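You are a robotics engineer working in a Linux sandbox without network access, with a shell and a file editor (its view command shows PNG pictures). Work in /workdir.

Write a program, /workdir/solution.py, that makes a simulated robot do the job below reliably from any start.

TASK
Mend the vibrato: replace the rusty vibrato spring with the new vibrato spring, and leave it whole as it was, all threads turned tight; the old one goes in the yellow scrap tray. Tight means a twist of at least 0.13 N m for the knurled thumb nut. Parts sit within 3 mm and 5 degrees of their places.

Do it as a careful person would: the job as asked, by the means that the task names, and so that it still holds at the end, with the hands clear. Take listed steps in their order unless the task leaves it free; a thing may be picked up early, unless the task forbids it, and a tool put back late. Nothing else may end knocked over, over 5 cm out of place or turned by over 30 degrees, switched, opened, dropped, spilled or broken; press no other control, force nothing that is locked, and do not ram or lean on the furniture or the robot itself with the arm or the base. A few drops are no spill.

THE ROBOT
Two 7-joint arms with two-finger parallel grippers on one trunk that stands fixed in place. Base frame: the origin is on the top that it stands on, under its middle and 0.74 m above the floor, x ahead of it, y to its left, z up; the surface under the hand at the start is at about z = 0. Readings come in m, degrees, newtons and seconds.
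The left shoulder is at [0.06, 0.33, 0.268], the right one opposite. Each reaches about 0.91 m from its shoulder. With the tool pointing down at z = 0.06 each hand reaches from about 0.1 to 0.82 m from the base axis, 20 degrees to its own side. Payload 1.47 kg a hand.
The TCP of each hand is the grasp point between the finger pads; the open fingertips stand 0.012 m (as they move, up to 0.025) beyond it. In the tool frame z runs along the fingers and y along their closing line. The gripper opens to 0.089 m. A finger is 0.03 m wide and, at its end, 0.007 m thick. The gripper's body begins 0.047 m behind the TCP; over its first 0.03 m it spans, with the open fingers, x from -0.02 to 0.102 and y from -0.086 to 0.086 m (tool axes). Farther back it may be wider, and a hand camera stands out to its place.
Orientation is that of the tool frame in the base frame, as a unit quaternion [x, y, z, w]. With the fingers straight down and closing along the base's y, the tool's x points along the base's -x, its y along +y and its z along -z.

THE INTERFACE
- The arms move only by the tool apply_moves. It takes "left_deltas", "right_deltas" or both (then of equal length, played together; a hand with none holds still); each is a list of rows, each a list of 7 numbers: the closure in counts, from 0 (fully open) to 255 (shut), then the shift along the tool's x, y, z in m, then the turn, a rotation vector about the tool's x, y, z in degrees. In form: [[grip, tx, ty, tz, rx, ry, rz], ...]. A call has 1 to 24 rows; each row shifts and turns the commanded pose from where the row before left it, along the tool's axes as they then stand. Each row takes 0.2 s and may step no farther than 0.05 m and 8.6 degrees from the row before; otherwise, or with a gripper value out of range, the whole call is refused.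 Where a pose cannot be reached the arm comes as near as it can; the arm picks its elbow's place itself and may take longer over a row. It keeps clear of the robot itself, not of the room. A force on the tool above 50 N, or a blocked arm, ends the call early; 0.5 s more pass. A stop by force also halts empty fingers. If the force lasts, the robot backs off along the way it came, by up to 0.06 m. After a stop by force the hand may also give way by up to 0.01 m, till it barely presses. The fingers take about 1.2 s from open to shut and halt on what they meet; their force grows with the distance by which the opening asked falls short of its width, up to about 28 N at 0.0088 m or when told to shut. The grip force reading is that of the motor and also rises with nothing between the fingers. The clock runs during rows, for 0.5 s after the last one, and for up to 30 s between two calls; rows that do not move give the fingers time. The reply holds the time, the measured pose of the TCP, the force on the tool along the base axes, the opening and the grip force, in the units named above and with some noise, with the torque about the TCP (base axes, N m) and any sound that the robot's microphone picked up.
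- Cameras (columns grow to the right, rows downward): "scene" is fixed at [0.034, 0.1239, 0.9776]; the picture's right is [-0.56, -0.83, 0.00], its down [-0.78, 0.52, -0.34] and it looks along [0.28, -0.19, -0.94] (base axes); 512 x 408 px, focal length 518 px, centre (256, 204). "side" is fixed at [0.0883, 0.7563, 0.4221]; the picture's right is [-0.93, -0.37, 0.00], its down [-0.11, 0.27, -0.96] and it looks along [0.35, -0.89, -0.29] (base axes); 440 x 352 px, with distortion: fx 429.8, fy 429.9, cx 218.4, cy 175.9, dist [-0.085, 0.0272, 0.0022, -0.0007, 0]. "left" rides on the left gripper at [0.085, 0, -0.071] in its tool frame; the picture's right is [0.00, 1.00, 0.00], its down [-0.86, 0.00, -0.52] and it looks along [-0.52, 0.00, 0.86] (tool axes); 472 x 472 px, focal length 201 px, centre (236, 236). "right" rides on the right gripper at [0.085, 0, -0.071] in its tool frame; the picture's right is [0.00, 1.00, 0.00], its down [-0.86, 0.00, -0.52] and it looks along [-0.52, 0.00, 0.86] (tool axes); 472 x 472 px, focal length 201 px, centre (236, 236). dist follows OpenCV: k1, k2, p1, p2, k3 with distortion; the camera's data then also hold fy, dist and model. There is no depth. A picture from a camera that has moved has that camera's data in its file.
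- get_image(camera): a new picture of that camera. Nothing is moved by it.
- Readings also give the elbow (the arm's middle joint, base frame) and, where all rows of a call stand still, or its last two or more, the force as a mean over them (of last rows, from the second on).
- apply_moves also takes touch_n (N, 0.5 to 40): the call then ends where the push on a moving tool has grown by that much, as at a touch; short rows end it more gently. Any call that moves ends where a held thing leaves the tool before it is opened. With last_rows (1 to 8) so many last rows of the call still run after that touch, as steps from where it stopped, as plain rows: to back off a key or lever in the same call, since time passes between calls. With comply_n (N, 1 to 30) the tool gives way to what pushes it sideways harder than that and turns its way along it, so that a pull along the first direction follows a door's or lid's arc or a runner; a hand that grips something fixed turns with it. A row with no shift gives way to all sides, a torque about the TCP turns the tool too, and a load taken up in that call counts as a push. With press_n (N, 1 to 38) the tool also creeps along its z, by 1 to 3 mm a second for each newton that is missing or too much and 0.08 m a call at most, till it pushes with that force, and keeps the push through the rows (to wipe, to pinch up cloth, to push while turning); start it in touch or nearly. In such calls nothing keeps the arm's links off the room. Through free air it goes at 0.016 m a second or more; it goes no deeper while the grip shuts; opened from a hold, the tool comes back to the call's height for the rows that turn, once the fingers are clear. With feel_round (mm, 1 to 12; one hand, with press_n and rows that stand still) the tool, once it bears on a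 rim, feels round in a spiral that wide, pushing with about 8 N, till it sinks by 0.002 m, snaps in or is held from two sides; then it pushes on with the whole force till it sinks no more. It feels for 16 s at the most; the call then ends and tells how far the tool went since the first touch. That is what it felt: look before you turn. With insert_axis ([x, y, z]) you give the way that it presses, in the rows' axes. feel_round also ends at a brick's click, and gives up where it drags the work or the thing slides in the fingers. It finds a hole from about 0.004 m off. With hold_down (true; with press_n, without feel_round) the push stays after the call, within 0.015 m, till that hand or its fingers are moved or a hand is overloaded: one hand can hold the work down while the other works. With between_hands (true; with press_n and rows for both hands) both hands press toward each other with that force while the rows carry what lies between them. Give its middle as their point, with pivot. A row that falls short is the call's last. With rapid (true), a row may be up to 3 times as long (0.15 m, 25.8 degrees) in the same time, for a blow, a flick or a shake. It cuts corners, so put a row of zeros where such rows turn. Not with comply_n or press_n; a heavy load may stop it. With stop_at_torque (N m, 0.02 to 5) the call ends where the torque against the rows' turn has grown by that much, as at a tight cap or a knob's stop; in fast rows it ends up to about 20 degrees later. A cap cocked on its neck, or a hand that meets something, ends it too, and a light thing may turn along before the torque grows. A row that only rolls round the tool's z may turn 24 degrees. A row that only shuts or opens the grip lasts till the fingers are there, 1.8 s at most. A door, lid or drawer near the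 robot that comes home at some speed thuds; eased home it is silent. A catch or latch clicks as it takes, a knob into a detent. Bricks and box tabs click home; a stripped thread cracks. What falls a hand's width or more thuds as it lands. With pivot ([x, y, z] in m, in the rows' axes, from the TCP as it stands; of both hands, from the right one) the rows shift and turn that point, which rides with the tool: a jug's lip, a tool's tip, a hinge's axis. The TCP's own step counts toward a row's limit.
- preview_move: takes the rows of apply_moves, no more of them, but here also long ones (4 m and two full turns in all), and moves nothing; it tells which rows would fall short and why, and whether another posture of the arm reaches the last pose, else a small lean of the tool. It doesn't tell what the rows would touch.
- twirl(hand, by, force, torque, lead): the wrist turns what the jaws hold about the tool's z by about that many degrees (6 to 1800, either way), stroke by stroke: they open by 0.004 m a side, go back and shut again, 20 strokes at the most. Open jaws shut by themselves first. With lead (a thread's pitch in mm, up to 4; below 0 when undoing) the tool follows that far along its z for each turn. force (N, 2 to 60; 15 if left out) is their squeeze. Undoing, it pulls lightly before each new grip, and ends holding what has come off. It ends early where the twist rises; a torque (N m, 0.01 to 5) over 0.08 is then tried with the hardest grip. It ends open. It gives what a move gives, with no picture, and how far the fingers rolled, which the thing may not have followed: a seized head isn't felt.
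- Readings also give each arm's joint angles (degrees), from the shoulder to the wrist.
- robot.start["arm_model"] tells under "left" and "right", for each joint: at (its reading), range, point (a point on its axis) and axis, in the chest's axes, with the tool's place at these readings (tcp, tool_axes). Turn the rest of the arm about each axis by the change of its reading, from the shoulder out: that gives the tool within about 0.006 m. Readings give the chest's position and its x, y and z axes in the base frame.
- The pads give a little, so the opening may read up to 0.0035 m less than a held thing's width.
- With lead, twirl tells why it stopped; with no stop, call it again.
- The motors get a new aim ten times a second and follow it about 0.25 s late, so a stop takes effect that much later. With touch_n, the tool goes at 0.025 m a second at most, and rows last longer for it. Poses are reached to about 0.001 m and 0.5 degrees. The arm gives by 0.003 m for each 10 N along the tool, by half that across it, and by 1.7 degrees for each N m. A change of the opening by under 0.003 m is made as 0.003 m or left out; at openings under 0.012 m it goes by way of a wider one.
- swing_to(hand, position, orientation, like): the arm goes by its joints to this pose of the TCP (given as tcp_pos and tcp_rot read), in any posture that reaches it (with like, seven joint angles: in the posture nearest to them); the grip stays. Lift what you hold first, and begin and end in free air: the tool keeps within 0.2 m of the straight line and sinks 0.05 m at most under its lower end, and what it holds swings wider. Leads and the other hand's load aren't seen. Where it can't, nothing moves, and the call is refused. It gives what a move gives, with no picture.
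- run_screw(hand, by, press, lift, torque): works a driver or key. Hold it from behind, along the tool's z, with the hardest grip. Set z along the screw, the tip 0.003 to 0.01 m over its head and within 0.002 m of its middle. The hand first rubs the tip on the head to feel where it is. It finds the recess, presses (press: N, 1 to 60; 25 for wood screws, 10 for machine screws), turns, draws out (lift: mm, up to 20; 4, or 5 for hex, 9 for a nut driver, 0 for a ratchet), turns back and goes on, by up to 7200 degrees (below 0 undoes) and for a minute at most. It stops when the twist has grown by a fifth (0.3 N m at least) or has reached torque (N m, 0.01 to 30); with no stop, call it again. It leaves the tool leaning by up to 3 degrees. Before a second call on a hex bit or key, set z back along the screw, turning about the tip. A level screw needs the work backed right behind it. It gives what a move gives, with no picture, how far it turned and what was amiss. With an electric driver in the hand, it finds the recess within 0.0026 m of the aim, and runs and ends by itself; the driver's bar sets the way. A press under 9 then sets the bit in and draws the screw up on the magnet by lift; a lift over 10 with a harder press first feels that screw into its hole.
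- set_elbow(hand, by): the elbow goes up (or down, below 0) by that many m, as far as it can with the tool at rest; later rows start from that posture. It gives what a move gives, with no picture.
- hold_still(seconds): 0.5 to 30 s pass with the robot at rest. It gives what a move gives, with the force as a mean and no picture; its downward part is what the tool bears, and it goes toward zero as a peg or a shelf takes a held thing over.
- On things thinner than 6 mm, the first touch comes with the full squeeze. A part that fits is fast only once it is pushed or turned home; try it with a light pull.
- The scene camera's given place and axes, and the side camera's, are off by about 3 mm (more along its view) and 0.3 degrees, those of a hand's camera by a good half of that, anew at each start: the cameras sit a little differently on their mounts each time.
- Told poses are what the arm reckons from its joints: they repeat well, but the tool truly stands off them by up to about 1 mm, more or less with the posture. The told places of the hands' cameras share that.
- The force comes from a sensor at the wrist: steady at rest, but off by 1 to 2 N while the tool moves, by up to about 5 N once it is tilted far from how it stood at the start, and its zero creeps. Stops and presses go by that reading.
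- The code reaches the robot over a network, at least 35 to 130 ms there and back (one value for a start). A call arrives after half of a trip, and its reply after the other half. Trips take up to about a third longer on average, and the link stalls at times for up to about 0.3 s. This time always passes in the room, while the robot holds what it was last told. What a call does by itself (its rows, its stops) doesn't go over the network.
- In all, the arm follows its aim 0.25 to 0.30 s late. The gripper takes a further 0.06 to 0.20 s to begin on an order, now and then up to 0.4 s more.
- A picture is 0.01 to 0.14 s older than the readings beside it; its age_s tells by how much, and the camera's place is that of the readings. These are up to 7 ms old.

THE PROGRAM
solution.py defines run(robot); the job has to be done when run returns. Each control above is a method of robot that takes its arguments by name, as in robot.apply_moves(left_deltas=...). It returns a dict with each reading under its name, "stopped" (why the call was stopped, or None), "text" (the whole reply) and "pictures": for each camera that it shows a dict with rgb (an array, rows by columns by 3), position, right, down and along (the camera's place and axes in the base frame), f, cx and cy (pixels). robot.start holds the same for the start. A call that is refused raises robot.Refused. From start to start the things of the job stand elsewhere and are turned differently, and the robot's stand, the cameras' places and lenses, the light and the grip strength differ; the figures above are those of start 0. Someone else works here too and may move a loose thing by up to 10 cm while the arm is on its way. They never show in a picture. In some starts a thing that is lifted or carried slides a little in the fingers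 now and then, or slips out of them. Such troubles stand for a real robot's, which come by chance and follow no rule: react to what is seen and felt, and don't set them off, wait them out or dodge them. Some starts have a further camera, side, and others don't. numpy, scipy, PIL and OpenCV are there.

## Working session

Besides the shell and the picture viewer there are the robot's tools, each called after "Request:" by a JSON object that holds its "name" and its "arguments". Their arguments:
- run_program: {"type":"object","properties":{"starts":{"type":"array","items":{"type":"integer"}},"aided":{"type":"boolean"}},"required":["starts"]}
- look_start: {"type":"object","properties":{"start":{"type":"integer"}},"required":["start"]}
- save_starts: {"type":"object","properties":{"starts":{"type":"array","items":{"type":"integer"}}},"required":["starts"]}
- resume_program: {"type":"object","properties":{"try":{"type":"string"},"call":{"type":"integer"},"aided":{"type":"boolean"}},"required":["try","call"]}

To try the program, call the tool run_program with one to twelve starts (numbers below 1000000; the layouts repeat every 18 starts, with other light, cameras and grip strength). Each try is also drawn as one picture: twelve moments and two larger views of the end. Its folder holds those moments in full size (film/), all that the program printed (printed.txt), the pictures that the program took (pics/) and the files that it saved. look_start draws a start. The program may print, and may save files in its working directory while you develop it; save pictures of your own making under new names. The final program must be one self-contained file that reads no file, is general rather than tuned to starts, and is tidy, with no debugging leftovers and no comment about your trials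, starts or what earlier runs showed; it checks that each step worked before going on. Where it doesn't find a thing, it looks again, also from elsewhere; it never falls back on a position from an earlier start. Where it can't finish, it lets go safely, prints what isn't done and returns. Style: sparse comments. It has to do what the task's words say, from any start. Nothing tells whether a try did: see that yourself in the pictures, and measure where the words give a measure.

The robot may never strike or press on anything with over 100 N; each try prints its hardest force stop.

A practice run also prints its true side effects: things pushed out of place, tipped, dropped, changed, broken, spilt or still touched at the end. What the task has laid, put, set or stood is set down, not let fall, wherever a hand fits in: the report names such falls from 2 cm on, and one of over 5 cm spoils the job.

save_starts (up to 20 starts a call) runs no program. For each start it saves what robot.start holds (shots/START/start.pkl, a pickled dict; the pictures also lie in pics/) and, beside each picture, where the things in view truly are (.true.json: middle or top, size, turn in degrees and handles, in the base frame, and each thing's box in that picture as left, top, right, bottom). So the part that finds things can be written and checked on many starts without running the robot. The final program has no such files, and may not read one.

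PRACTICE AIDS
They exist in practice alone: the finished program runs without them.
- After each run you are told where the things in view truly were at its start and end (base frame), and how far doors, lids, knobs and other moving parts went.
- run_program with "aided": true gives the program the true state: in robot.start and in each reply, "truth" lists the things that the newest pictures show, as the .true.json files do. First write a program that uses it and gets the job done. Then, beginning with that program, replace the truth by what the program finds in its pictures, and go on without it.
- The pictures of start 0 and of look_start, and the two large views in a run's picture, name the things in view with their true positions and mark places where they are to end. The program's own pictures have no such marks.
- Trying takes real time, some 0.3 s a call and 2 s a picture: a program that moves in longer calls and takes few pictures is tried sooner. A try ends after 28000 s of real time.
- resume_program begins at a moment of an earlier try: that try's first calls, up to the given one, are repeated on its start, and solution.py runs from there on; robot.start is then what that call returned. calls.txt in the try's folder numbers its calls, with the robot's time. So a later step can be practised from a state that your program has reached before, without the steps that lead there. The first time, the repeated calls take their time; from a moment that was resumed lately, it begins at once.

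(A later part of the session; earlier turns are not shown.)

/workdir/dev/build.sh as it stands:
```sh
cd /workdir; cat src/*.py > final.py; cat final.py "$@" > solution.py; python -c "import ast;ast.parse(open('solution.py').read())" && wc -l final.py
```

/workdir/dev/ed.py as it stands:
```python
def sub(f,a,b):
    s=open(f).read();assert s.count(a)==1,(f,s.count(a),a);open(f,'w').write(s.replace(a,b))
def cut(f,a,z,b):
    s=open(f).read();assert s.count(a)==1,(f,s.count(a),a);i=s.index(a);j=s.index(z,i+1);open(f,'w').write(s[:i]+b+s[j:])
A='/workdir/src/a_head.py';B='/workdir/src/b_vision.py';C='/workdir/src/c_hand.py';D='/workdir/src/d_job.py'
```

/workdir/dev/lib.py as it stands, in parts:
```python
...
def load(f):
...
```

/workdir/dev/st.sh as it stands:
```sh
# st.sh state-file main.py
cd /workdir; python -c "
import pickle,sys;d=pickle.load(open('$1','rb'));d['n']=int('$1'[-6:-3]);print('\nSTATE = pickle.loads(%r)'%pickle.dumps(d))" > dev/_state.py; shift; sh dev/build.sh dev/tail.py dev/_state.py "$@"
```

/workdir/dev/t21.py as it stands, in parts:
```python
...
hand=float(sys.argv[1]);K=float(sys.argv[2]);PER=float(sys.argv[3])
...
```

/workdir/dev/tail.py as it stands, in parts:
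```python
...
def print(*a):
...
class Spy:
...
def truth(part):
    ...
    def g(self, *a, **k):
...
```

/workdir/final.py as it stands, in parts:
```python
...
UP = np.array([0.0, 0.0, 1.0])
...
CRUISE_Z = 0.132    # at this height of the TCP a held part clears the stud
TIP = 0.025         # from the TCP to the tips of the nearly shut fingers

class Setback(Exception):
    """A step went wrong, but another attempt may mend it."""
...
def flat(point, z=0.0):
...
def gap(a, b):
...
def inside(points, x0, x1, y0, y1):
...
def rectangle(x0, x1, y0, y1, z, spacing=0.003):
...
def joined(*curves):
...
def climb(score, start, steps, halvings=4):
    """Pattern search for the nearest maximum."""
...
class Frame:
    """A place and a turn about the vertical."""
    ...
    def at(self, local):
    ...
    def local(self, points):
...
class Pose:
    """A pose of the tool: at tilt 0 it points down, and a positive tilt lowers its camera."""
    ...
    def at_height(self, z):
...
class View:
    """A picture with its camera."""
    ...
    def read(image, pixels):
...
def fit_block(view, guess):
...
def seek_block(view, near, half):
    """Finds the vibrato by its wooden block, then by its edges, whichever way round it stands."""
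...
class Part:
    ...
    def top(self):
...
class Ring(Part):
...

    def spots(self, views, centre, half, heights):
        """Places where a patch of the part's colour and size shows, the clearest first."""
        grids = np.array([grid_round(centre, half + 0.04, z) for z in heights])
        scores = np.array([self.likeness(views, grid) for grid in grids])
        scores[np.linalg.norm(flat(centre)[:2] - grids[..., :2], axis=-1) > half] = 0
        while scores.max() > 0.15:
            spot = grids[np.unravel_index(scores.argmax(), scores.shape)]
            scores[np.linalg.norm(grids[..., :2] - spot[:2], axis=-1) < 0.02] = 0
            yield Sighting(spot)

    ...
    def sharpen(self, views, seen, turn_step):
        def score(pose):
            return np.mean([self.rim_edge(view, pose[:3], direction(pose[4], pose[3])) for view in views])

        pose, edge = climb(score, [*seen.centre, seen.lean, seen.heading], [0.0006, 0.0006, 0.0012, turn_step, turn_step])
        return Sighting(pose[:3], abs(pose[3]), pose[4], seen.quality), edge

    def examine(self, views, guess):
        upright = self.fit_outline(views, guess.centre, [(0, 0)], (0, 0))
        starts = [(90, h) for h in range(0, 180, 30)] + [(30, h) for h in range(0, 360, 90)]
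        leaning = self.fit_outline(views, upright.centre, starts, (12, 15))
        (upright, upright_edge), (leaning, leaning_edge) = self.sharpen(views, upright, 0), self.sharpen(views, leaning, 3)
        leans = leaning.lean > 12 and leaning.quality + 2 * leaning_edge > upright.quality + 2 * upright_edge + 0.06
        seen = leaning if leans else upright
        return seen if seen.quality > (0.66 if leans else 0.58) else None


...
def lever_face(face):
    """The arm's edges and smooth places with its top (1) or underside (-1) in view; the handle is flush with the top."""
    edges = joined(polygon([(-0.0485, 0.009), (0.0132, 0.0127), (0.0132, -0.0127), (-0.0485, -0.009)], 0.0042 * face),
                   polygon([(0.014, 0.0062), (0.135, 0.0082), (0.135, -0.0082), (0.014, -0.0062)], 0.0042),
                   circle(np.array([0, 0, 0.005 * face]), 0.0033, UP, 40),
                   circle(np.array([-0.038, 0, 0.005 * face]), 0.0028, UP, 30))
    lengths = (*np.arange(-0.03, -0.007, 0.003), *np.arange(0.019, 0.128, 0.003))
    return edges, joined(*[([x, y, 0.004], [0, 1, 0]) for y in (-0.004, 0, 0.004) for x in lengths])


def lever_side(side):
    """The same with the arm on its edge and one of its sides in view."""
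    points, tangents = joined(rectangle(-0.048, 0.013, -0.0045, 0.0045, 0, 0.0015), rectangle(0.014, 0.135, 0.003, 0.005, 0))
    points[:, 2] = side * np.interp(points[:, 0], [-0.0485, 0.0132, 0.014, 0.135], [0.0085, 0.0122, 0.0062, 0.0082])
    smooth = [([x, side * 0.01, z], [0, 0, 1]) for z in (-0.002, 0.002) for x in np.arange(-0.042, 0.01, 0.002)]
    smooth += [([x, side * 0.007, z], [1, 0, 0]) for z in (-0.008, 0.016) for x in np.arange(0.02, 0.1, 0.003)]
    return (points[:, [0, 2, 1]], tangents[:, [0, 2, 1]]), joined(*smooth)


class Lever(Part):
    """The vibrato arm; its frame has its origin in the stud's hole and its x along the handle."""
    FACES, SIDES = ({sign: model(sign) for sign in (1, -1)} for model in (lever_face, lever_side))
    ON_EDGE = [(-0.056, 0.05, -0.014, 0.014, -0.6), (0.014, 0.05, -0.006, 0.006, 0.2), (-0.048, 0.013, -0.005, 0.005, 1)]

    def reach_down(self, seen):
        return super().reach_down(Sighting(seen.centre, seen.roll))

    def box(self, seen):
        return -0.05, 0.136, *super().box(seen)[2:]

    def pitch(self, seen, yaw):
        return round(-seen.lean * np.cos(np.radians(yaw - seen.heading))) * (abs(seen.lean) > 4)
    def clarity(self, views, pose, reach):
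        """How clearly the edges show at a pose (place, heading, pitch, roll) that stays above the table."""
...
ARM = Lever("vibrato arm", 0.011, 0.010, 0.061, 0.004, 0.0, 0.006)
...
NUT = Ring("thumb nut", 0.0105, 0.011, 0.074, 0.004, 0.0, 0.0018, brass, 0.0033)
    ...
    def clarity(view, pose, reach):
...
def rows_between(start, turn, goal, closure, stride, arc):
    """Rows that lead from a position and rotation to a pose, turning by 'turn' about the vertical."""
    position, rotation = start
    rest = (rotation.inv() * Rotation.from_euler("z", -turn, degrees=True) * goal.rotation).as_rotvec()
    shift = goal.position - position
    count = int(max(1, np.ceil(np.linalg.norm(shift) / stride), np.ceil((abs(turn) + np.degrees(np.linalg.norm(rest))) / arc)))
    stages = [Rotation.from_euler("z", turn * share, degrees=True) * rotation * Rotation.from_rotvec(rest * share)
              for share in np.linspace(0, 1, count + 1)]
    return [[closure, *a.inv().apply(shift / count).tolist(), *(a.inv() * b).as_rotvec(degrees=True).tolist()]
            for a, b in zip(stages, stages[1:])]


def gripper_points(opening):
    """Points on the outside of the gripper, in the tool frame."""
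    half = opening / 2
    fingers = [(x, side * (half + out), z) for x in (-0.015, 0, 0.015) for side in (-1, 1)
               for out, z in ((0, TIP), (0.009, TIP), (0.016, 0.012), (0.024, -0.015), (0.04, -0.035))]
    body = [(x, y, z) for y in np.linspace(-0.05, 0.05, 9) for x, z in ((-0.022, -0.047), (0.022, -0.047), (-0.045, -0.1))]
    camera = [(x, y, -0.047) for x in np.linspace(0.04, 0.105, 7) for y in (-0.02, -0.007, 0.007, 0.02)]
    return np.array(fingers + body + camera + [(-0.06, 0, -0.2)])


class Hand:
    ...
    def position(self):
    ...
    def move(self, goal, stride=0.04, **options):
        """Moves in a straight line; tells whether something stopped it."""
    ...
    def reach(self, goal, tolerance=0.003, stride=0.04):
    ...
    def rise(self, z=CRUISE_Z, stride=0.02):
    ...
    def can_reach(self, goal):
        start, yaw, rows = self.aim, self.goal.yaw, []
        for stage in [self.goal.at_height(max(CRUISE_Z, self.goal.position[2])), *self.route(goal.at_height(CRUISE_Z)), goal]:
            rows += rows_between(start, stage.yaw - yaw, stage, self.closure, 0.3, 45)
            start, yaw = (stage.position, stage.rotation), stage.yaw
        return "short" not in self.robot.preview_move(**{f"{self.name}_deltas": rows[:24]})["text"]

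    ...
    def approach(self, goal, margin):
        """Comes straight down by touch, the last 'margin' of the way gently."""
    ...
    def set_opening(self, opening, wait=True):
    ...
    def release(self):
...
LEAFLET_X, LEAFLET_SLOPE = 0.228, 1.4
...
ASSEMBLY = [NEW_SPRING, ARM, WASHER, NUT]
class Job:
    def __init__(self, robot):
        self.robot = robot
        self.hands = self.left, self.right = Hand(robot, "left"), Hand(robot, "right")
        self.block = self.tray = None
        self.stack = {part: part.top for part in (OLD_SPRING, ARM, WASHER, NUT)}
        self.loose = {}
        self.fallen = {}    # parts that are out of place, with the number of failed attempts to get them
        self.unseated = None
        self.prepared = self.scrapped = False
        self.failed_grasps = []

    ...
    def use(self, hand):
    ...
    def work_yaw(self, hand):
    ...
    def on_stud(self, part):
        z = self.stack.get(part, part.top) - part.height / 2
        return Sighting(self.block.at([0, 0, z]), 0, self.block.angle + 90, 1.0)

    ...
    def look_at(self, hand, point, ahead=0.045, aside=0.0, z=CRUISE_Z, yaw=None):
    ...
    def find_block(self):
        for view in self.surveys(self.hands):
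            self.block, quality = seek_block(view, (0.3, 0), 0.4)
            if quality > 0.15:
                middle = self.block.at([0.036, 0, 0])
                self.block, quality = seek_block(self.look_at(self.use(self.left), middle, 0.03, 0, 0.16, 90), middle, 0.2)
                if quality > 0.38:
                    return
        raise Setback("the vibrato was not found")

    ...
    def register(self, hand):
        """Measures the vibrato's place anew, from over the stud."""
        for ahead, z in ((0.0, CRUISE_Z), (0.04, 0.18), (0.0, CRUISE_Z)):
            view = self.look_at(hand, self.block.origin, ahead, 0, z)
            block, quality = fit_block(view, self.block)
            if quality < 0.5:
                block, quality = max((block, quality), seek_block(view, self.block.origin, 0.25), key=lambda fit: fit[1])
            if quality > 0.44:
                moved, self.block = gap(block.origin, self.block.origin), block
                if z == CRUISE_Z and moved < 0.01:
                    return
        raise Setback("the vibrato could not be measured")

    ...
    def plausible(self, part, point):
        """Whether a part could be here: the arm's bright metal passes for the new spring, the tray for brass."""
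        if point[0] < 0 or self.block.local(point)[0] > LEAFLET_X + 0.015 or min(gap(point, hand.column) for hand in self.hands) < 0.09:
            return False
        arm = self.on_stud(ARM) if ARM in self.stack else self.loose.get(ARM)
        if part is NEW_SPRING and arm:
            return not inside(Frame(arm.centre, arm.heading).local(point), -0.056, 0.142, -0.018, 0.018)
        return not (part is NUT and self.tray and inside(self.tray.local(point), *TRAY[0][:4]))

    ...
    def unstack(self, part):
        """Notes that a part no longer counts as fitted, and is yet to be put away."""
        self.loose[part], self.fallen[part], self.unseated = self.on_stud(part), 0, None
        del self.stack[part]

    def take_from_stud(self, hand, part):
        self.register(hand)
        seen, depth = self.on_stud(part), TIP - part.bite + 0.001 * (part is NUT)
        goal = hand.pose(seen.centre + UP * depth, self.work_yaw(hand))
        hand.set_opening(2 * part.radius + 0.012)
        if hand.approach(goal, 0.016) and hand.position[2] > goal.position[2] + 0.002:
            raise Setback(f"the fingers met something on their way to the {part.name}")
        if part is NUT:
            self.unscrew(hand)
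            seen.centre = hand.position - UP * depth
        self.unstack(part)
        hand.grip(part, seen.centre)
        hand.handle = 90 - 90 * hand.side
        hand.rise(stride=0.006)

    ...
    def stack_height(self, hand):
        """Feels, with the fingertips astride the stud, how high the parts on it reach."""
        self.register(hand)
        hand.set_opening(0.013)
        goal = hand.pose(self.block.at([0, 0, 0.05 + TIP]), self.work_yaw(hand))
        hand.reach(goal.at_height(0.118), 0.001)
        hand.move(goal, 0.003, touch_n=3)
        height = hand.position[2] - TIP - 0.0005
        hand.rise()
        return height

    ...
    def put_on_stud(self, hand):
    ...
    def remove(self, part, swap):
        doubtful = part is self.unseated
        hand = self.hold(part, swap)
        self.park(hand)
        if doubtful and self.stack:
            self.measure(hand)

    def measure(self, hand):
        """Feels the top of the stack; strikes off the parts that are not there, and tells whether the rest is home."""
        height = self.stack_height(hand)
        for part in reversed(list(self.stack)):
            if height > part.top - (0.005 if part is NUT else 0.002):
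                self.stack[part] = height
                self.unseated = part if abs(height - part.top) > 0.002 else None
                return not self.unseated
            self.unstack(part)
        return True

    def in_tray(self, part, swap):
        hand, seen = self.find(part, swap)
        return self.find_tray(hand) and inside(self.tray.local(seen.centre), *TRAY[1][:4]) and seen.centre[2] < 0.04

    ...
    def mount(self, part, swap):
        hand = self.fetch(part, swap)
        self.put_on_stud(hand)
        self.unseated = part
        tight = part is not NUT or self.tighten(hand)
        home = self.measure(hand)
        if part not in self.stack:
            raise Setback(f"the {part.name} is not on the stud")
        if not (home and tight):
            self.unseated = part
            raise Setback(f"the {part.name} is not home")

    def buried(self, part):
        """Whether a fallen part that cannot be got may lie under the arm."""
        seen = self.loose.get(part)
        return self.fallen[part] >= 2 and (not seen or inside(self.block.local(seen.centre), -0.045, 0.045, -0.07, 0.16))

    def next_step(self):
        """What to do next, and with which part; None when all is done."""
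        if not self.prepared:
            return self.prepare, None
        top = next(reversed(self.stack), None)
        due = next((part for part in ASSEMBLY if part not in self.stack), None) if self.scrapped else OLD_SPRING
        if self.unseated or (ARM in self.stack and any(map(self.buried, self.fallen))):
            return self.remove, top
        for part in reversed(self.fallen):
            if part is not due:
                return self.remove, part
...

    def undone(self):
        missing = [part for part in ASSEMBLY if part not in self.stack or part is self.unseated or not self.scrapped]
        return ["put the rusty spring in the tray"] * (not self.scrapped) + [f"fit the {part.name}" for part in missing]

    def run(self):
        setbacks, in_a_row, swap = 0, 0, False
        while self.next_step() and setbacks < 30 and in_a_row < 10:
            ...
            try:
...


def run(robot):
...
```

```bash
cd /workdir && python - <<'E'
exec(open('dev/lib.py').read())
for d in sorted(glob.glob('runs/035_*')+glob.glob('runs/021_*')+glob.glob('runs/016_*')):
    f=sorted(glob.glob(d+'/*.pkl'))
    if not f: continue
    p,T,_=load(f[-1]);b=T.get('vibrato tailpiece')
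    if not b: continue
    o=np.array(b['centre'])+[-0.036,0,0]
    print(d[5:],b['yaw'],*[(k.split()[-1],((np.array(T[k]['centre'])-flat(o))*1e3).round().astype(int).tolist(),T[k]['yaw'],T[k]['tilt']) for k in ('new vibrato spring','vibrato arm','fibre washer','knurled thumb nut') if k in T])
E
grep -h twirl runs/035_start4[5-9]/log.txt | cut -c1-330; cat runs/035_start49/printed.txt
```

```text
016_start2 -90.0 ('spring', [1, 0, 49], -117.0, 0) ('arm', [0, 43, 66], -90.0, 0) ('washer', [0, 0, 73], -90.0, 0) ('nut', [-1, 0, 109], 58.0, 0)
016_start22 -90.0 ('spring', [0, 0, 49], -14.0, 0) ('arm', [0, 43, 66], -90.0, 0) ('washer', [0, 0, 73], -91.0, 0) ('nut', [-1, -1, 111], 58.0, 0)
016_start27 -90.0 ('spring', [-1, 0, 49], 18.0, 0) ('arm', [-1, 43, 66], -89.0, 0) ('washer', [0, 0, 73], -90.0, 0) ('nut', [1, 2, 109], 59.0, 0)
021_start36 -90.0 ('spring', [1, 0, 48], -56.0, 0) ('arm', [2, 43, 66], -92.0, 0) ('washer', [1, -1, 72], 159.0, 0) ('nut', [0, 0, 79], 86.0, 0)
021_start37 -90.0 ('spring', [1, 0, 48], -12.0, 0) ('arm', [0, 43, 66], -90.0, 0) ('washer', [0, 0, 72], -90.0, 0) ('nut', [0, 0, 79], 77.0, 0)
021_start39 -90.0 ('spring', [1, -1, 48], 176.0, 0) ('arm', [1, 43, 66], -90.0, 0) ('washer', [1, -1, 72], -91.0, 0) ('nut', [0, 0, 79], -102.0, 0)
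021_start40 -90.0 ('spring', [1, 0, 48], -7.0, 0) ('arm', [0, 42, 66], -90.0, 0) ('washer', [0, -1, 72], -90.0, 0) ('nut', [0, 0, 79], 78.0, 0)
021_start41 -90.0 ('spring', [1, 0, 48], 48.0, 0) ('arm', [0, 43, 66], -91.0, 180) ('washer', [-1, 0, 72], -29.0, 180) ('nut', [0, 0, 79], 74.0, 0)
021_start42 -91.0 ('spring', [1, 1, 48], 152.0, 0) ('arm', [1, 43, 66], -91.0, 0) ('washer', [1, 0, 72], -91.0, 0) ('nut', [0, 0, 79], 69.0, 0)
021_start43 -90.0 ('spring', [0, 1, 48], -15.0, 0) ('arm', [1, 44, 66], -91.0, 0) ('washer', [0, 0, 72], -90.0, 0) ('nut', [0, 0, 79], 74.0, 0)
021_start44 -91.0 ('spring', [1, 2, 48], -65.0, 0) ('arm', [1, 44, 66], -91.0, 0) ('washer', [0, 1, 72], -173.0, 0) ('nut', [0, 1, 79], 76.0, 0)
035_start45 -90.0 ('spring', [1, 0, 48], 104.0, 0) ('arm', [1, 43, 66], -91.0, 0) ('washer', [0, 0, 72], -91.0, 0) ('nut', [0, 0, 79], 77.0, 0)
035_start46 -90.0 ('spring', [-1, 1, 48], 164.0, 180) ('arm', [0, 43, 66], -90.0, 0) ('washer', [0, 0, 72], -91.0, 0) ('nut', [0, 0, 79], 76.0, 0)
035_start47 -90.0 ('spring', [1, 1, 48], 51.0, 0) ('arm', [1, 43, 66], -91.0, 0) ('washer', [1, 0, 72], -69.0, 0) ('nut', [0, 0, 79], 78.0, 0)
035_start48 -90.0 ('spring', [0, -1, 48], -28.0, 0) ('arm', [0, 43, 66], -90.0, 0) ('washer', [0, 0, 72], -90.0, 0) ('nut', [0, 0, 79], 72.0, 0)
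035_start49 -91.0 ('spring', [0, 1, 48], -43.0, 0) ('arm', [1, 43, 66], -91.0, 0) ('washer', [0, -1, 72], -92.0, 0) ('nut', [0, 0, 79], 69.0, 0)
035_start50 -90.0 ('spring', [14, -165, 25], 39.0, 0) ('arm', [111, 184, 17], -90.0, 0) ('washer', [136, 58, 25], -90.0, 0) ('nut', [136, 59, 18], -90.0, 0)
035_start51 -90.0 ('spring', [0, 1, 48], -90.0, 0) ('arm', [0, 44, 66], -91.0, 0) ('washer', [-1, 0, 72], -90.0, 0) ('nut', [0, 1, 79], 76.0, 0)
035_start52 -90.0 ('spring', [-1, 0, 48], 135.0, 0) ('arm', [0, 44, 66], -91.0, 0) ('washer', [0, 1, 72], -91.0, 0) ('nut', [0, 0, 79], 77.0, 0)
035_start53 -90.0 ('spring', [1, 0, 48], -167.0, 180) ('arm', [0, 43, 66], -90.0, 0) ('washer', [0, -1, 72], -90.0, 0) ('nut', [0, 0, 79], 77.0, 0)
035_start56 -90.0 ('spring', [0, 0, 48], -116.0, 0) ('arm', [0, 43, 66], -90.0, 0) ('washer', [-1, 0, 72], -90.0, 0) ('nut', [0, 0, 79], 75.0, 0)
035_start58 -90.0 ('spring', [0, -1, 48], -7.0, 0) ('arm', [0, 42, 66], -90.0, 0) ('washer', [0, -1, 72], -91.0, 0) ('nut', [0, 0, 79], 76.0, 0)
035_start62 -90.0 ('spring', [0, 0, 48], -64.0, 0) ('arm', [0, 43, 66], -90.0, 0) ('washer', [-1, 0, 72], -90.0, 0) ('nut', [0, 0, 79], 75.0, 0)
31    l 127.0 twirl 0 {'by': -1500} [0.2809, 0.0802, 0.1035] Fz -0.4 op 0.0321 J [-7, -24, 57, 153, 30, 45, 175]  ['fingers rolled: -961.0', 'strokes: 7']
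32    l 201.1 twirl 0 {'by': -1500} [0.2809, 0.0809, 0.106] Fz 0.1 op 0.0321 J [-6, -25, 56, 153, 31, 45, 175]  ['fingers rolled: -900.0', 'strokes: 6']
33    l 231.7 twirl 0 {'by': -1500} [0.2814, 0.0802, 0.1118] Fz -0.6 op 0.0209 J [-10, -29, 60, 152, 35, 48, 172] it has come off its thread and is still held ['fingers rolled: -360.0', 'strokes: 3']
193    l 551.6 twirl 0 {'by': 1500} [0.2812, 0.08, 0.1025] Fz -0.3 op 0.0321 J [48, -14, 0, 154, 0, 39, -160]  ['fingers rolled: 1020.0', 'strokes: 7']
195    l 613.1 twirl 0 {'by': 1500} [0.2817, 0.0805, 0.1004] Fz -0.5 op 0.0321 J [50, -13, -2, 154, 0, 38, -162]  ['fingers rolled: 900.0', 'strokes: 6']
197    l 648.1 twirl 0 {'by': 1500} [0.2819, 0.0807, 0.1021] Fz -0.2 op 0.0321 J [28, -14, 21, 154, 7, 39, 0] the twist at the wrist rose to the torque asked for ['fingers rolled: 232.0', 'strokes: 4']
29    l 124.3 twirl 0 {'by': -1500} [0.2813, 0.0812, 0.1037] Fz -0.2 op 0.032 J [-7, -23, 56, 152, 29, 45, 175]  ['fingers rolled: -961.0', 'strokes: 7']
30    l 197.3 twirl 0 {'by': -1500} [0.2816, 0.0809, 0.1065] Fz -0.2 op 0.032 J [-6, -24, 55, 152, 29, 45, 175]  ['fingers rolled: -900.0', 'strokes: 6']
31    l 228.2 twirl 0 {'by': -1500} [0.2821, 0.0806, 0.1123] Fz -0.6 op 0.0208 J [-10, -28, 59, 152, 34, 48, 172] it has come off its thread and is still held ['fingers rolled: -360.0', 'strokes: 3']
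206    l 566.6 twirl 0 {'by': 1500} [0.2818, 0.08, 0.1038] Fz -0.2 op 0.032 J [48, -14, 0, 154, -1, 39, -160]  ['fingers rolled: 1020.0', 'strokes: 7']
208    l 627.7 twirl 0 {'by': 1500} [0.2813, 0.0807, 0.1002] Fz -0.1 op 0.032 J [49, -13, 0, 154, 0, 39, -163]  ['fingers rolled: 900.0', 'strokes: 6']
210    l 663.9 twirl 0 {'by': 1500} [0.2813, 0.0811, 0.1022] Fz -0.4 op 0.032 J [27, -14, 21, 154, 8, 40, -1] the twist at the wrist rose to the torque asked for ['fingers rolled: 247.0', 'strokes: 4']
30    l 119.3 twirl 0 {'by': -1500} [0.2817, 0.0807, 0.1044] Fz -0.2 op 0.0319 J [-7, -23, 56, 152, 29, 45, 175]  ['fingers rolled: -960.0', 'strokes: 6']
31    l 191.7 twirl 0 {'by': -1500} [0.2817, 0.081, 0.106] Fz -0.2 op 0.0319 J [-4, -23, 54, 153, 28, 45, 175]  ['fingers rolled: -900.0', 'strokes: 6']
32    l 222.6 twirl 0 {'by': -1500} [0.281, 0.081, 0.1119] Fz -0.4 op 0.0207 J [-9, -28, 59, 152, 33, 48, 172] it has come off its thread and is still held ['fingers rolled: -360.0', 'strokes: 3']
227    l 621.3 twirl 0 {'by': 1500} [0.2825, 0.0802, 0.1039] Fz 0.1 op 0.0319 J [50, -14, -1, 155, 0, 38, -161]  ['fingers rolled: 1020.0', 'strokes: 7']
229    l 682.2 twirl 0 {'by': 1500} [0.2817, 0.0805, 0.1001] Fz 0.1 op 0.0319 J [50, -13, -2, 155, 0, 38, -162]  ['fingers rolled: 900.0', 'strokes: 6']
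231    l 717.1 twirl 0 {'by': 1500} [0.2819, 0.0799, 0.102] Fz 0.1 op 0.0319 J [27, -15, 21, 154, 8, 38, 0] the twist at the wrist rose to the torque asked for ['fingers rolled: 232.0', 'strokes: 4']
29    l 124.5 twirl 0 {'by': -1500} [0.2814, 0.0808, 0.1038] Fz 0.1 op 0.0321 J [-6, -24, 56, 153, 29, 44, 175]  ['fingers rolled: -961.0', 'strokes: 7']
30    l 197.7 twirl 0 {'by': -1500} [0.2813, 0.0803, 0.107] Fz 0.1 op 0.0321 J [-6, -25, 57, 153, 30, 45, 175]  ['fingers rolled: -900.0', 'strokes: 6']
31    l 228.5 twirl 0 {'by': -1500} [0.2816, 0.0804, 0.1132] Fz -0.3 op 0.0208 J [-9, -29, 60, 152, 34, 48, 172] it has come off its thread and is still held ['fingers rolled: -360.0', 'strokes: 3']
185    l 536.0 twirl 0 {'by': 1500} [0.2804, 0.0806, 0.1023] Fz -0.1 op 0.0321 J [49, -13, 0, 154, 0, 40, -161]  ['fingers rolled: 1020.0', 'strokes: 7']
187    l 597.2 twirl 0 {'by': 1500} [0.2813, 0.0797, 0.1002] Fz -0.3 op 0.0321 J [48, -12, 0, 153, 0, 39, -161]  ['fingers rolled: 900.0', 'strokes: 6']
189    l 633.7 twirl 0 {'by': 1500} [0.2818, 0.08, 0.1008] Fz -0.7 op 0.0324 J [31, -13, 17, 153, 6, 40, -29] the twist at the wrist rose to the torque asked for ['fingers rolled: 275.0', 'strokes: 4']
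29    l 123.5 twirl 0 {'by': -1500} [0.2813, 0.0811, 0.1037] Fz 0.1 op 0.032 J [-9, -25, 59, 152, 31, 46, 175]  ['fingers rolled: -961.0', 'strokes: 7']
30    l 195.8 twirl 0 {'by': -1500} [0.2816, 0.0805, 0.106] Fz 0.2 op 0.032 J [-8, -25, 58, 152, 31, 46, 175]  ['fingers rolled: -900.0', 'strokes: 6']
31    l 226.2 twirl 0 {'by': -1500} [0.282, 0.0805, 0.1116] Fz -0.4 op 0.0209 J [-11, -28, 60, 151, 35, 49, 172] it has come off its thread and is still held ['fingers rolled: -360.0', 'strokes: 3']
213    l 595.1 twirl 0 {'by': 1500} [0.2795, 0.0808, 0.1027] Fz 0.0 op 0.0324 J [50, -14, -2, 154, 0, 39, -162]  ['fingers rolled: 1020.0', 'strokes: 7']
215    l 665.1 twirl 0 {'by': 1500} [0.2804, 0.0796, 0.1002] Fz 0.4 op 0.032 J [48, -13, 0, 154, -1, 39, -160]  ['fingers rolled: 1080.0', 'strokes: 7']
217    l 689.9 twirl 0 {'by': 1500} [0.2799, 0.0796, 0.1022] Fz 0.4 op 0.0324 J [36, -14, 12, 154, 4, 39, -67] the twist at the wrist rose to the torque asked for ['fingers rolled: 63.0', 'strokes: 3']
415 Setback: the vibrato arm slipped out of the fingers.
701 The vibrato is mended.
```

```bash
cd /workdir && cat > dev/t24.py <<'E'
exec(open('/workdir/dev/lib.py').read())
for d in sorted(glob.glob('runs/035_*')+glob.glob('runs/036_*')):
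    L=open(d+'/log.txt').read().split('\n');row=[]
    for i,l in enumerate(L):
        if l.startswith('< stack_height'):
            pic=[x for x in L[:i] if ' pic ' in x][-1].split()[-1]
            p,T,_=load(f'{d}/{pic}.pkl');t=T.get('vibrato arm');b=T['vibrato tailpiece']
            if not t or t['centre'][2]<0.06: continue
            v=View(p);blk,q=fit_block(v,Frame(flat(b['centre'])-[0.036,0,0],0))
            offs=np.arange(-40,40.1,0.5)
            sc=np.array([ARM.clarity([v],np.array([*blk.at([0,0,0.066]),blk.angle+90+o,0,0]),1.5) for o in offs])
            row.append(f"{pic[4]} {offs[sc.argmax()]:+.1f}/{t['yaw']-b['yaw']:+.0f} q{sc.max():.2f} alt{sc[abs(offs-offs[sc.argmax()])>3].max():.2f}")
    print(d[5:],' | '.join(row))
E
python dev/t24.py
```

```text
035_start45 l -1.0/+0 q0.36 alt0.19 | l -0.5/+0 q0.41 alt0.24 | l -1.0/-1 q0.35 alt0.14
035_start46 l -0.5/+0 q0.42 alt0.20 | l -0.5/+0 q0.44 alt0.23 | l -0.5/+0 q0.36 alt0.16
035_start47 l -1.0/+0 q0.42 alt0.22 | l -1.0/+0 q0.45 alt0.24 | l -1.5/-1 q0.37 alt0.15
035_start48 l -0.5/+0 q0.40 alt0.19 | l -0.5/+0 q0.42 alt0.24 | l -1.0/+0 q0.32 alt0.15
035_start49 l -1.0/+0 q0.36 alt0.19 | l -0.5/+0 q0.38 alt0.21 | l -1.5/+0 q0.29 alt0.13
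035_start50 
035_start51 l -1.0/+0 q0.34 alt0.17 | l -1.0/+0 q0.39 alt0.20 | l -1.0/-1 q0.30 alt0.13
035_start52 l -1.0/+0 q0.38 alt0.19 | l -1.0/+0 q0.41 alt0.22 | l -1.5/-1 q0.36 alt0.16
035_start53 l +0.0/+0 q0.38 alt0.20 | l -0.5/+0 q0.38 alt0.20 | l -0.5/+0 q0.34 alt0.14
035_start56 l +0.0/+0 q0.40 alt0.22 | l -0.5/+0 q0.44 alt0.24 | l -1.0/+0 q0.35 alt0.16
035_start58 l -0.5/+0 q0.40 alt0.23 | l -1.0/+0 q0.40 alt0.21 | l -0.5/+0 q0.30 alt0.15
035_start62 l -0.5/+1 q0.32 alt0.16 | l -0.5/+0 q0.36 alt0.20 | l -1.0/+0 q0.30 alt0.14
036_start50 l -0.5/+0 q0.38 alt0.21 | l -1.0/+0 q0.40 alt0.22 | l -1.0/+0 q0.35 alt0.15
```

```bash
cd /workdir && python - <<'E'
exec(open('dev/ed.py').read())
# arm heading check
sub(B,'''    def spots(self, views, centre, half, heights):
        """Poses that put''','''    def skew(self, view, centre, heading):
        """By how much the arm, level on the stud, points off a heading."""
        def score(turn):
            return self.clarity([view], np.array([*centre, heading + turn, 0, 0]), 1.5) - 0.05 * (abs(turn) > ASKEW)

        return float(max(np.arange(-60, 60, 0.5), key=score))

    def spots(self, views, centre, half, _heights):
        """Poses that put''')
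sub(A,'''TIP = 0.025 ''','''ASKEW = 4.0         # degrees by which the fitted arm may point off
TIP = 0.025 ''')
sub(D,'''        self.unseated = None
        self.prepared''','''        self.unseated, self.skew = None, 0.0
        self.prepared''')
sub(D,'0, self.block.angle + 90, 1.0)','0, self.block.angle + 90 + self.skew, 1.0)')
sub(D,'''                if z == CRUISE_Z and moved < 0.01:
                    return
''','''                if z == CRUISE_Z and moved < 0.01:
                    return view
''')
sub(D,'goal = hand.pose(seen.centre + UP * depth, self.work_yaw(hand))','goal = hand.pose(seen.centre + UP * depth, self.work_yaw(hand) + self.skew)')
sub(D,'''        del self.stack[part]
''','''        del self.stack[part]
        if part is ARM:
            self.skew = 0.0
''')
sub(D,'''how high the parts on it reach."""
        self.register(hand)
''','''how high the parts on it reach."""
''')
cut(D,'    def measure(self, hand):','    def in_tray','''    def measure(self, hand):
        """Checks the stack by sight and touch: strikes off the parts that are not there, notes those not home."""
        view, height = self.register(hand), self.stack_height(hand)
        for part in reversed(list(self.stack)):
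            if height > part.top - (0.005 if part is NUT else 0.002):
                self.stack[part] = height
                self.unseated = part if abs(height - part.top) > 0.002 else None
                break
            self.unstack(part)
        if ARM in self.stack:
            self.skew = ARM.skew(view, self.on_stud(ARM).centre, self.block.angle + 90)

''')
cut(D,'        home = self.measure(hand)','    def buried','''        self.measure(hand)
        if part not in self.stack:
            raise Setback(f"the {part.name} is not on the stud")
        if self.unseated or not tight:
            self.unseated = part
            raise Setback(f"the {part.name} is not home")
        if abs(self.skew) > ASKEW:
            raise Setback("the vibrato arm is askew")

''')
sub(D,'if self.unseated or (ARM in self.stack and any(map(self.buried, self.fallen))):','if self.unseated or abs(self.skew) > ASKEW or (ARM in self.stack and any(map(self.buried, self.fallen))):')
cut(D,'    def undone(self):','    def run(self):','''    def undone(self):
        fitted = set(self.stack) - {self.unseated, ARM if abs(self.skew) > ASKEW else None}
        steps = [f"fit the {part.name}" for part in ASSEMBLY if part not in fitted or not self.scrapped]
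        return ["put the rusty spring in the tray"] * (not self.scrapped) + steps

''')
# long lines
sub(B,'''        pose, edge = climb(score, [*seen.centre, seen.lean, seen.heading], [0.0006, 0.0006, 0.0012, turn_step, turn_step])
''','''        steps = [0.0006, 0.0006, 0.0012, turn_step, turn_step]
        pose, edge = climb(score, [*seen.centre, seen.lean, seen.heading], steps)
''')
sub(B,'''        (upright, upright_edge), (leaning, leaning_edge) = self.sharpen(views, upright, 0), self.sharpen(views, leaning, 3)
''','''        upright, upright_edge = self.sharpen(views, upright, 0)
        leaning, leaning_edge = self.sharpen(views, leaning, 3)
''')
sub(B,'''with its top (1) or underside (-1) in view; the handle is flush with the top."""''','''with its top (1), which the handle continues, or underside (-1) in view."""''')
sub(B,'''joined(rectangle(-0.048, 0.013, -0.0045, 0.0045, 0, 0.0015), rectangle(''','''joined(rectangle(-0.048, 0.013, -0.0045, 0.0045, 0, 0.0015),
                              rectangle(''')
sub(B,'''(0.014, 0.05, -0.006, 0.006, 0.2), (-0.048''','''(0.014, 0.05, -0.006, 0.006, 0.2),
               (-0.048''')
sub(C,'''    shift = goal.position - position
    count = int(max(1, np.ceil(np.linalg.norm(shift) / stride), np.ceil((abs(turn) + np.degrees(np.linalg.norm(rest))) / arc)))
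''','''    shift, angle = goal.position - position, abs(turn) + np.degrees(np.linalg.norm(rest))
    count = int(np.ceil(max(1, np.linalg.norm(shift) / stride, angle / arc)))
''')
sub(C,'''np.linspace(-0.05, 0.05, 9) for x, z in''','''np.linspace(-0.05, 0.05, 9)
            for x, z in''')
sub(C,'''        for stage in [self.goal.at_height(max(CRUISE_Z, self.goal.position[2])), *self.route''','''        risen = self.goal.at_height(max(CRUISE_Z, self.goal.position[2]))
        for stage in [risen, *self.route''')
sub(D,'''                self.block, quality = seek_block(self.look_at(self.use(self.left), middle, 0.03, 0, 0.16, 90), middle, 0.2)
''','''                closer = self.look_at(self.use(self.left), middle, 0.03, 0, 0.16, 90)
                self.block, quality = seek_block(closer, middle, 0.2)
''')
sub(D,'''                block, quality = max((block, quality), seek_block(view, self.block.origin, 0.25), key=lambda fit: fit[1])
''','''                elsewhere = seek_block(view, self.block.origin, 0.25)
                block, quality = max((block, quality), elsewhere, key=lambda fit: fit[1])
''')
sub(D,'''        if point[0] < 0 or self.block.local(point)[0] > LEAFLET_X + 0.015 or min(gap(point, hand.column) for hand in self.hands) < 0.09:
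''','''        at_column = any(gap(point, hand.column) < 0.09 for hand in self.hands)
        if at_column or point[0] < 0 or self.block.local(point)[0] > LEAFLET_X + 0.015:
''')
sub(D,'''        return self.fallen[part] >= 2 and (not seen or inside(self.block.local(seen.centre), -0.045, 0.045, -0.07, 0.16))
''','''        may_be_under = not seen or inside(self.block.local(seen.centre), -0.045, 0.045, -0.07, 0.16)
        return self.fallen[part] >= 2 and may_be_under
''')
E
sh dev/build.sh; awk 'length>120{print FILENAME":"FNR": "length": "$0}' src/*.py
cat > dev/m1.py <<'E'
def main(job):
    h = job.left; job.use(h); job.register(h)
    # stage: turn the arm on the stud by 20 degrees
    seen = job.on_stud(ARM); g = h.pose(seen.centre + UP * (TIP - ARM.bite), job.work_yaw(h))
    h.set_opening(0.036); h.approach(g, 0.016); h.set_opening(0.0); h.move(Pose(g.position, g.yaw + 20)); h.release(); h.rise()
    job.run()
E
sh dev/st.sh runs/016_start2/state_146.st dev/m1.py
```

```text
1387 final.py
1387 final.py
```

Request:
{"name": "resume_program", "arguments": {"try": "016_start2", "call": 146, "aided": true}}

```text
start 2: the program ran to its end; ended at 664 s after 67 calls; force stops 0; side effects: none; picture: runs/037_start2/film.png
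truly, at the start (base frame, m): new vibrato spring middle [0.296, -0.081, 0.025], turned -116.0 degrees; vibrato arm middle [0.282, 0.123, 0.066], turned -90.0 degrees; fibre washer middle [0.282, 0.08, 0.072], turned -90.0 degrees; knurled thumb nut middle [0.282, 0.08, 0.079], turned -90.0 degrees; rusty vibrato spring middle [0.282, 0.08, 0.048], turned -90.0 degrees; scrap tray top [0.303, -0.155, 0.016], turned -90.0 degrees; vibrato leaflet middle [0.623, 0.118, 0.133], turned -91.0 degrees; yellow scrap tray middle [0.303, -0.155, 0.024], turned -90.0 degrees; vibrato tailpiece middle [0.318, 0.08, 0.048], turned -90.0 degrees; grey work board middle [0.333, 0.09, 0.012], turned -90.0 degrees
truly, at the end (base frame, m): new vibrato spring middle [0.282, 0.08, 0.048], turned -117.0 degrees; vibrato arm middle [0.281, 0.123, 0.066], turned -89.0 degrees; fibre washer middle [0.281, 0.08, 0.072], turned -91.0 degrees; knurled thumb nut middle [0.282, 0.08, 0.079], turned 45.0 degrees; rusty vibrato spring middle [0.302, -0.153, 0.029], turned -90.0 degrees; scrap tray top [0.303, -0.155, 0.016], turned -90.0 degrees; polishing cloth middle [0.196, -0.48, 0.018], its own corners [[0.13, -0.416, 0.001], [0.102, -0.496, 0.023], [0.252, -0.476, 0.001], [0.221, -0.374, 0.001]], 25% lying open; yellow scrap tray middle [0.303, -0.155, 0.024], turned -90.0 degrees; folded red t-shirt middle [0.172, -0.742, 0.029], turned -89.0 degrees; folded red t-shirt middle [0.179, -0.739, 0.009], turned -91.0 degrees
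664 The vibrato is mended.
```

```bash
cd /workdir && head -40 runs/037_start2/log.txt | cut -c1-200; grep twirl runs/037_start2/log.txt | cut -c1-250
```

```text
147    l 417.1 apply 1  [0.2809, 0.0798, 0.1319] Fz 0.4 op 0.0847 J [36, -18, 11, 152, 5, 45, -45]  
148    pic 148_left
< register  (array([0.279 , 0.0779, 0.    ]), np.float64(-0.01), ([0.316, 0.079, 0.048], -90.0))
149    l 418.8 apply 1  [0.2808, 0.0799, 0.1318] Fz 0.3 op 0.0357 J [36, -18, 11, 152, 5, 45, -45]  
150    l 420.6 apply 6 {'touch_n': 3} [0.279, 0.0781, 0.1025] Fz 0.7 op 0.0357 J [36, -14, 12, 154, 4, 39, -44]  
151    l 423.0 apply 9 {'touch_n': 3.0} [0.2793, 0.0774, 0.0862] Fz 0.6 op 0.0357 J [36, -11, 13, 155, 4, 36, -44]  
152    l 424.3 apply 1  [0.2795, 0.0774, 0.0863] Fz 0.7 op 0.022 J [36, -11, 13, 155, 4, 36, -44]  
153    l 425.5 apply 3  [0.2792, 0.0789, 0.0861] Fz 1.4 op 0.029 J [34, -11, 15, 155, 5, 35, -26]  
154    l 426.9 apply 1  [0.2793, 0.0792, 0.086] Fz 0.5 op 0.0403 J [34, -11, 15, 155, 5, 35, -26]  
155    l 428.1 apply 3  [0.2786, 0.078, 0.1322] Fz 0.5 op 0.0403 J [34, -18, 14, 152, 6, 46, -25]  
STATE 155
> inspect left washer S([0.3456 0.2052 0.0223] lean 0 head 90.1 q 1.00) 45:25
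156    l 429.6 apply 5  [0.3033, 0.2509, 0.1315] Fz 0.7 op 0.0889 J [24, -37, -7, 166, -5, 51, -67]  
157    pic 157_left
158    l 431.6 apply 3  [0.3856, 0.2498, 0.1319] Fz 0.4 op 0.0889 J [25, -18, -11, 151, -4, 46, -72]  
159    pic 159_left
< inspect S([0.3437 0.2032 0.0242] lean 0 head 0.0 q 0.92) ('truth', (array([0.345, 0.204, 0.025]), -89.0, 0), 'err', array([-1.3, -0.8, -0.8]))
> grasp left washer S([0.3437 0.2032 0.0242] lean 0 head 0.0 q 0.92) 45:28
< choose P([0.3437 0.2032 0.0447] 90 0) 
161    l 433.5 apply 2  [0.3434, 0.2029, 0.1326] Fz 0.5 op 0.0392 J [29, -23, -4, 156, -2, 46, -63]  
162    l 436.7 apply 13 {'touch_n': 3} [0.3432, 0.2027, 0.0677] Fz 0.5 op 0.0392 J [29, -12, -5, 160, -2, 31, -64]  
163    l 439.6 apply 12 {'touch_n': 3.0} [0.3436, 0.2024, 0.0446] Fz 0.4 op 0.0392 J [29, -7, -5, 161, -1, 26, -64]  
164    l 441.0 apply 1  [0.3436, 0.2026, 0.0448] Fz 0.9 op 0.0255 J [29, -7, -5, 161, -1, 25, -64]  
165    l 444.2 apply 9  [0.3441, 0.2027, 0.1318] Fz 0.3 op 0.0255 J [28, -23, -4, 156, -2, 46, -63]  
< grasp True 
> put_on_stud left 45:37
166    l 445.7 apply 4  [0.2792, 0.077, 0.1312] Fz 0.5 op 0.0255 J [39, -18, 10, 152, 4, 45, -44]  
167    pic 167_left
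< register  (array([0.2795, 0.0783, 0.    ]), np.float64(0.65), ([0.317, 0.079, 0.048], -89.0), 'in hand', array([-1. ,  0.3, 20.2]), (-90.0, 0), 'thought', array([-0.6, -0. , 20.6]))
168    l 446.6 apply 1  [0.2794, 0.0774, 0.1311] Fz 0.5 op 0.0255 J [39, -18, 10, 152, 4, 45, -43]  
169    l 447.5 apply 2  [0.2797, 0.0769, 0.1122] Fz 0.6 op 0.0255 J [38, -15, 10, 153, 4, 41, -43]  
170    l 448.3 apply 1  [0.2796, 0.0771, 0.1123] Fz 0.5 op 0.0255 J [38, -15, 10, 153, 4, 41, -43]  
> seat left 0.0931 45:41
171    l 451.2 apply 13 {'touch_n': 4} [0.2801, 0.0774, 0.0928] Fz 1.1 op 0.0255 J [38, -12, 10, 154, 3, 37, -43] stopped in row 12 (left hand): TOUCH; the commanded pose now lies on the row's line,  
< seat -0.0003 
172    l 452.4 apply 1  [0.2801, 0.0774, 0.0927] Fz 0.6 op 0.0367 J [38, -12, 10, 154, 3, 37, -43]  
173    l 453.3 apply 2  [0.28, 0.0776, 0.1328] Fz 0.5 op 0.0367 J [38, -18, 10, 152, 4, 46, -44]  
174    l 454.6 apply 1  [0.2789, 0.0781, 0.1321] Fz 0.4 op 0.0889 J [38, -18, 10, 152, 4, 46, -43]  
175    pic 175_left
< register  (array([0.2797, 0.0778, 0.    ]), np.float64(1.15), ([0.317, 0.079, 0.048], -89.0))
200    l 558.3 twirl 0 {'by': 1500} [0.2813, 0.0808, 0.1037] Fz 0.4 op 0.0325 J [51, -14, -4, 155, 0, 38, -161]  ['fingers rolled: 1020.0', 'strokes: 7']
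202    l 618.8 twirl 0 {'by': 1500} [0.2806, 0.0808, 0.1017] Fz 0.6 op 0.0325 J [51, -14, -3, 155, 0, 38, -161]  ['fingers rolled: 900.0', 'strokes: 6']
204    l 653.0 twirl 0 {'by': 1500} [0.2812, 0.0801, 0.1025] Fz 0.7 op 0.0318 J [27, -14, 21, 154, 7, 40, 4] the twist at the wrist rose to the torque asked for ['fingers rolled: 233.0', 'strokes: 4']
```

```bash
cd /workdir && cat > dev/m1.py <<'E'
def main(job):
    h = job.left; job.use(h)
    job.take_from_stud(h, ARM)
    h.handle -= 18
    job.put_on_stud(h); h.rise(); job.measure(h); print('skew', job.skew, job.unseated and job.unseated.name, list(job.stack.values()), truth(ARM))
    job.run()
E
sh dev/st.sh runs/016_start2/state_146.st dev/m1.py
```

```text
1387 final.py
```

Request:
{"name": "resume_program", "arguments": {"try": "016_start2", "call": 146, "aided": true}}

```text
start 2: the program ran to its end; ended at 736 s after 114 calls; force stops 0; side effects: none; picture: runs/038_start2/film.png
truly, at the start (base frame, m): new vibrato spring middle [0.296, -0.081, 0.025], turned -116.0 degrees; vibrato arm middle [0.282, 0.123, 0.066], turned -90.0 degrees; fibre washer middle [0.282, 0.08, 0.072], turned -90.0 degrees; knurled thumb nut middle [0.282, 0.08, 0.079], turned -90.0 degrees; rusty vibrato spring middle [0.282, 0.08, 0.048], turned -90.0 degrees; scrap tray top [0.303, -0.155, 0.016], turned -90.0 degrees; vibrato leaflet middle [0.623, 0.118, 0.133], turned -91.0 degrees; yellow scrap tray middle [0.303, -0.155, 0.024], turned -90.0 degrees; vibrato tailpiece middle [0.318, 0.08, 0.048], turned -90.0 degrees; grey work board middle [0.333, 0.09, 0.012], turned -90.0 degrees
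truly, at the end (base frame, m): new vibrato spring middle [0.281, 0.079, 0.048], turned -117.0 degrees; vibrato arm middle [0.281, 0.123, 0.066], turned -91.0 degrees; fibre washer middle [0.281, 0.079, 0.072], turned -91.0 degrees; knurled thumb nut middle [0.281, 0.079, 0.079], turned 36.0 degrees; rusty vibrato spring middle [0.301, -0.154, 0.029], turned -90.0 degrees; scrap tray top [0.302, -0.156, 0.016], turned -90.0 degrees; polishing cloth middle [0.196, -0.48, 0.018], its own corners [[0.13, -0.416, 0.001], [0.102, -0.496, 0.023], [0.252, -0.476, 0.001], [0.221, -0.374, 0.001]], 25% lying open; yellow scrap tray middle [0.302, -0.156, 0.024], turned -90.0 degrees; folded red t-shirt middle [0.172, -0.742, 0.029], turned -89.0 degrees; folded red t-shirt middle [0.179, -0.739, 0.009], turned -91.0 degrees
451 skew 19.5 None [np.float64(0.060599999999999994), np.float64(0.07050000000000001)] (array([0.2814, 0.0789, 0.066 ]), -69.0, 0)
736 The vibrato is mended.
```

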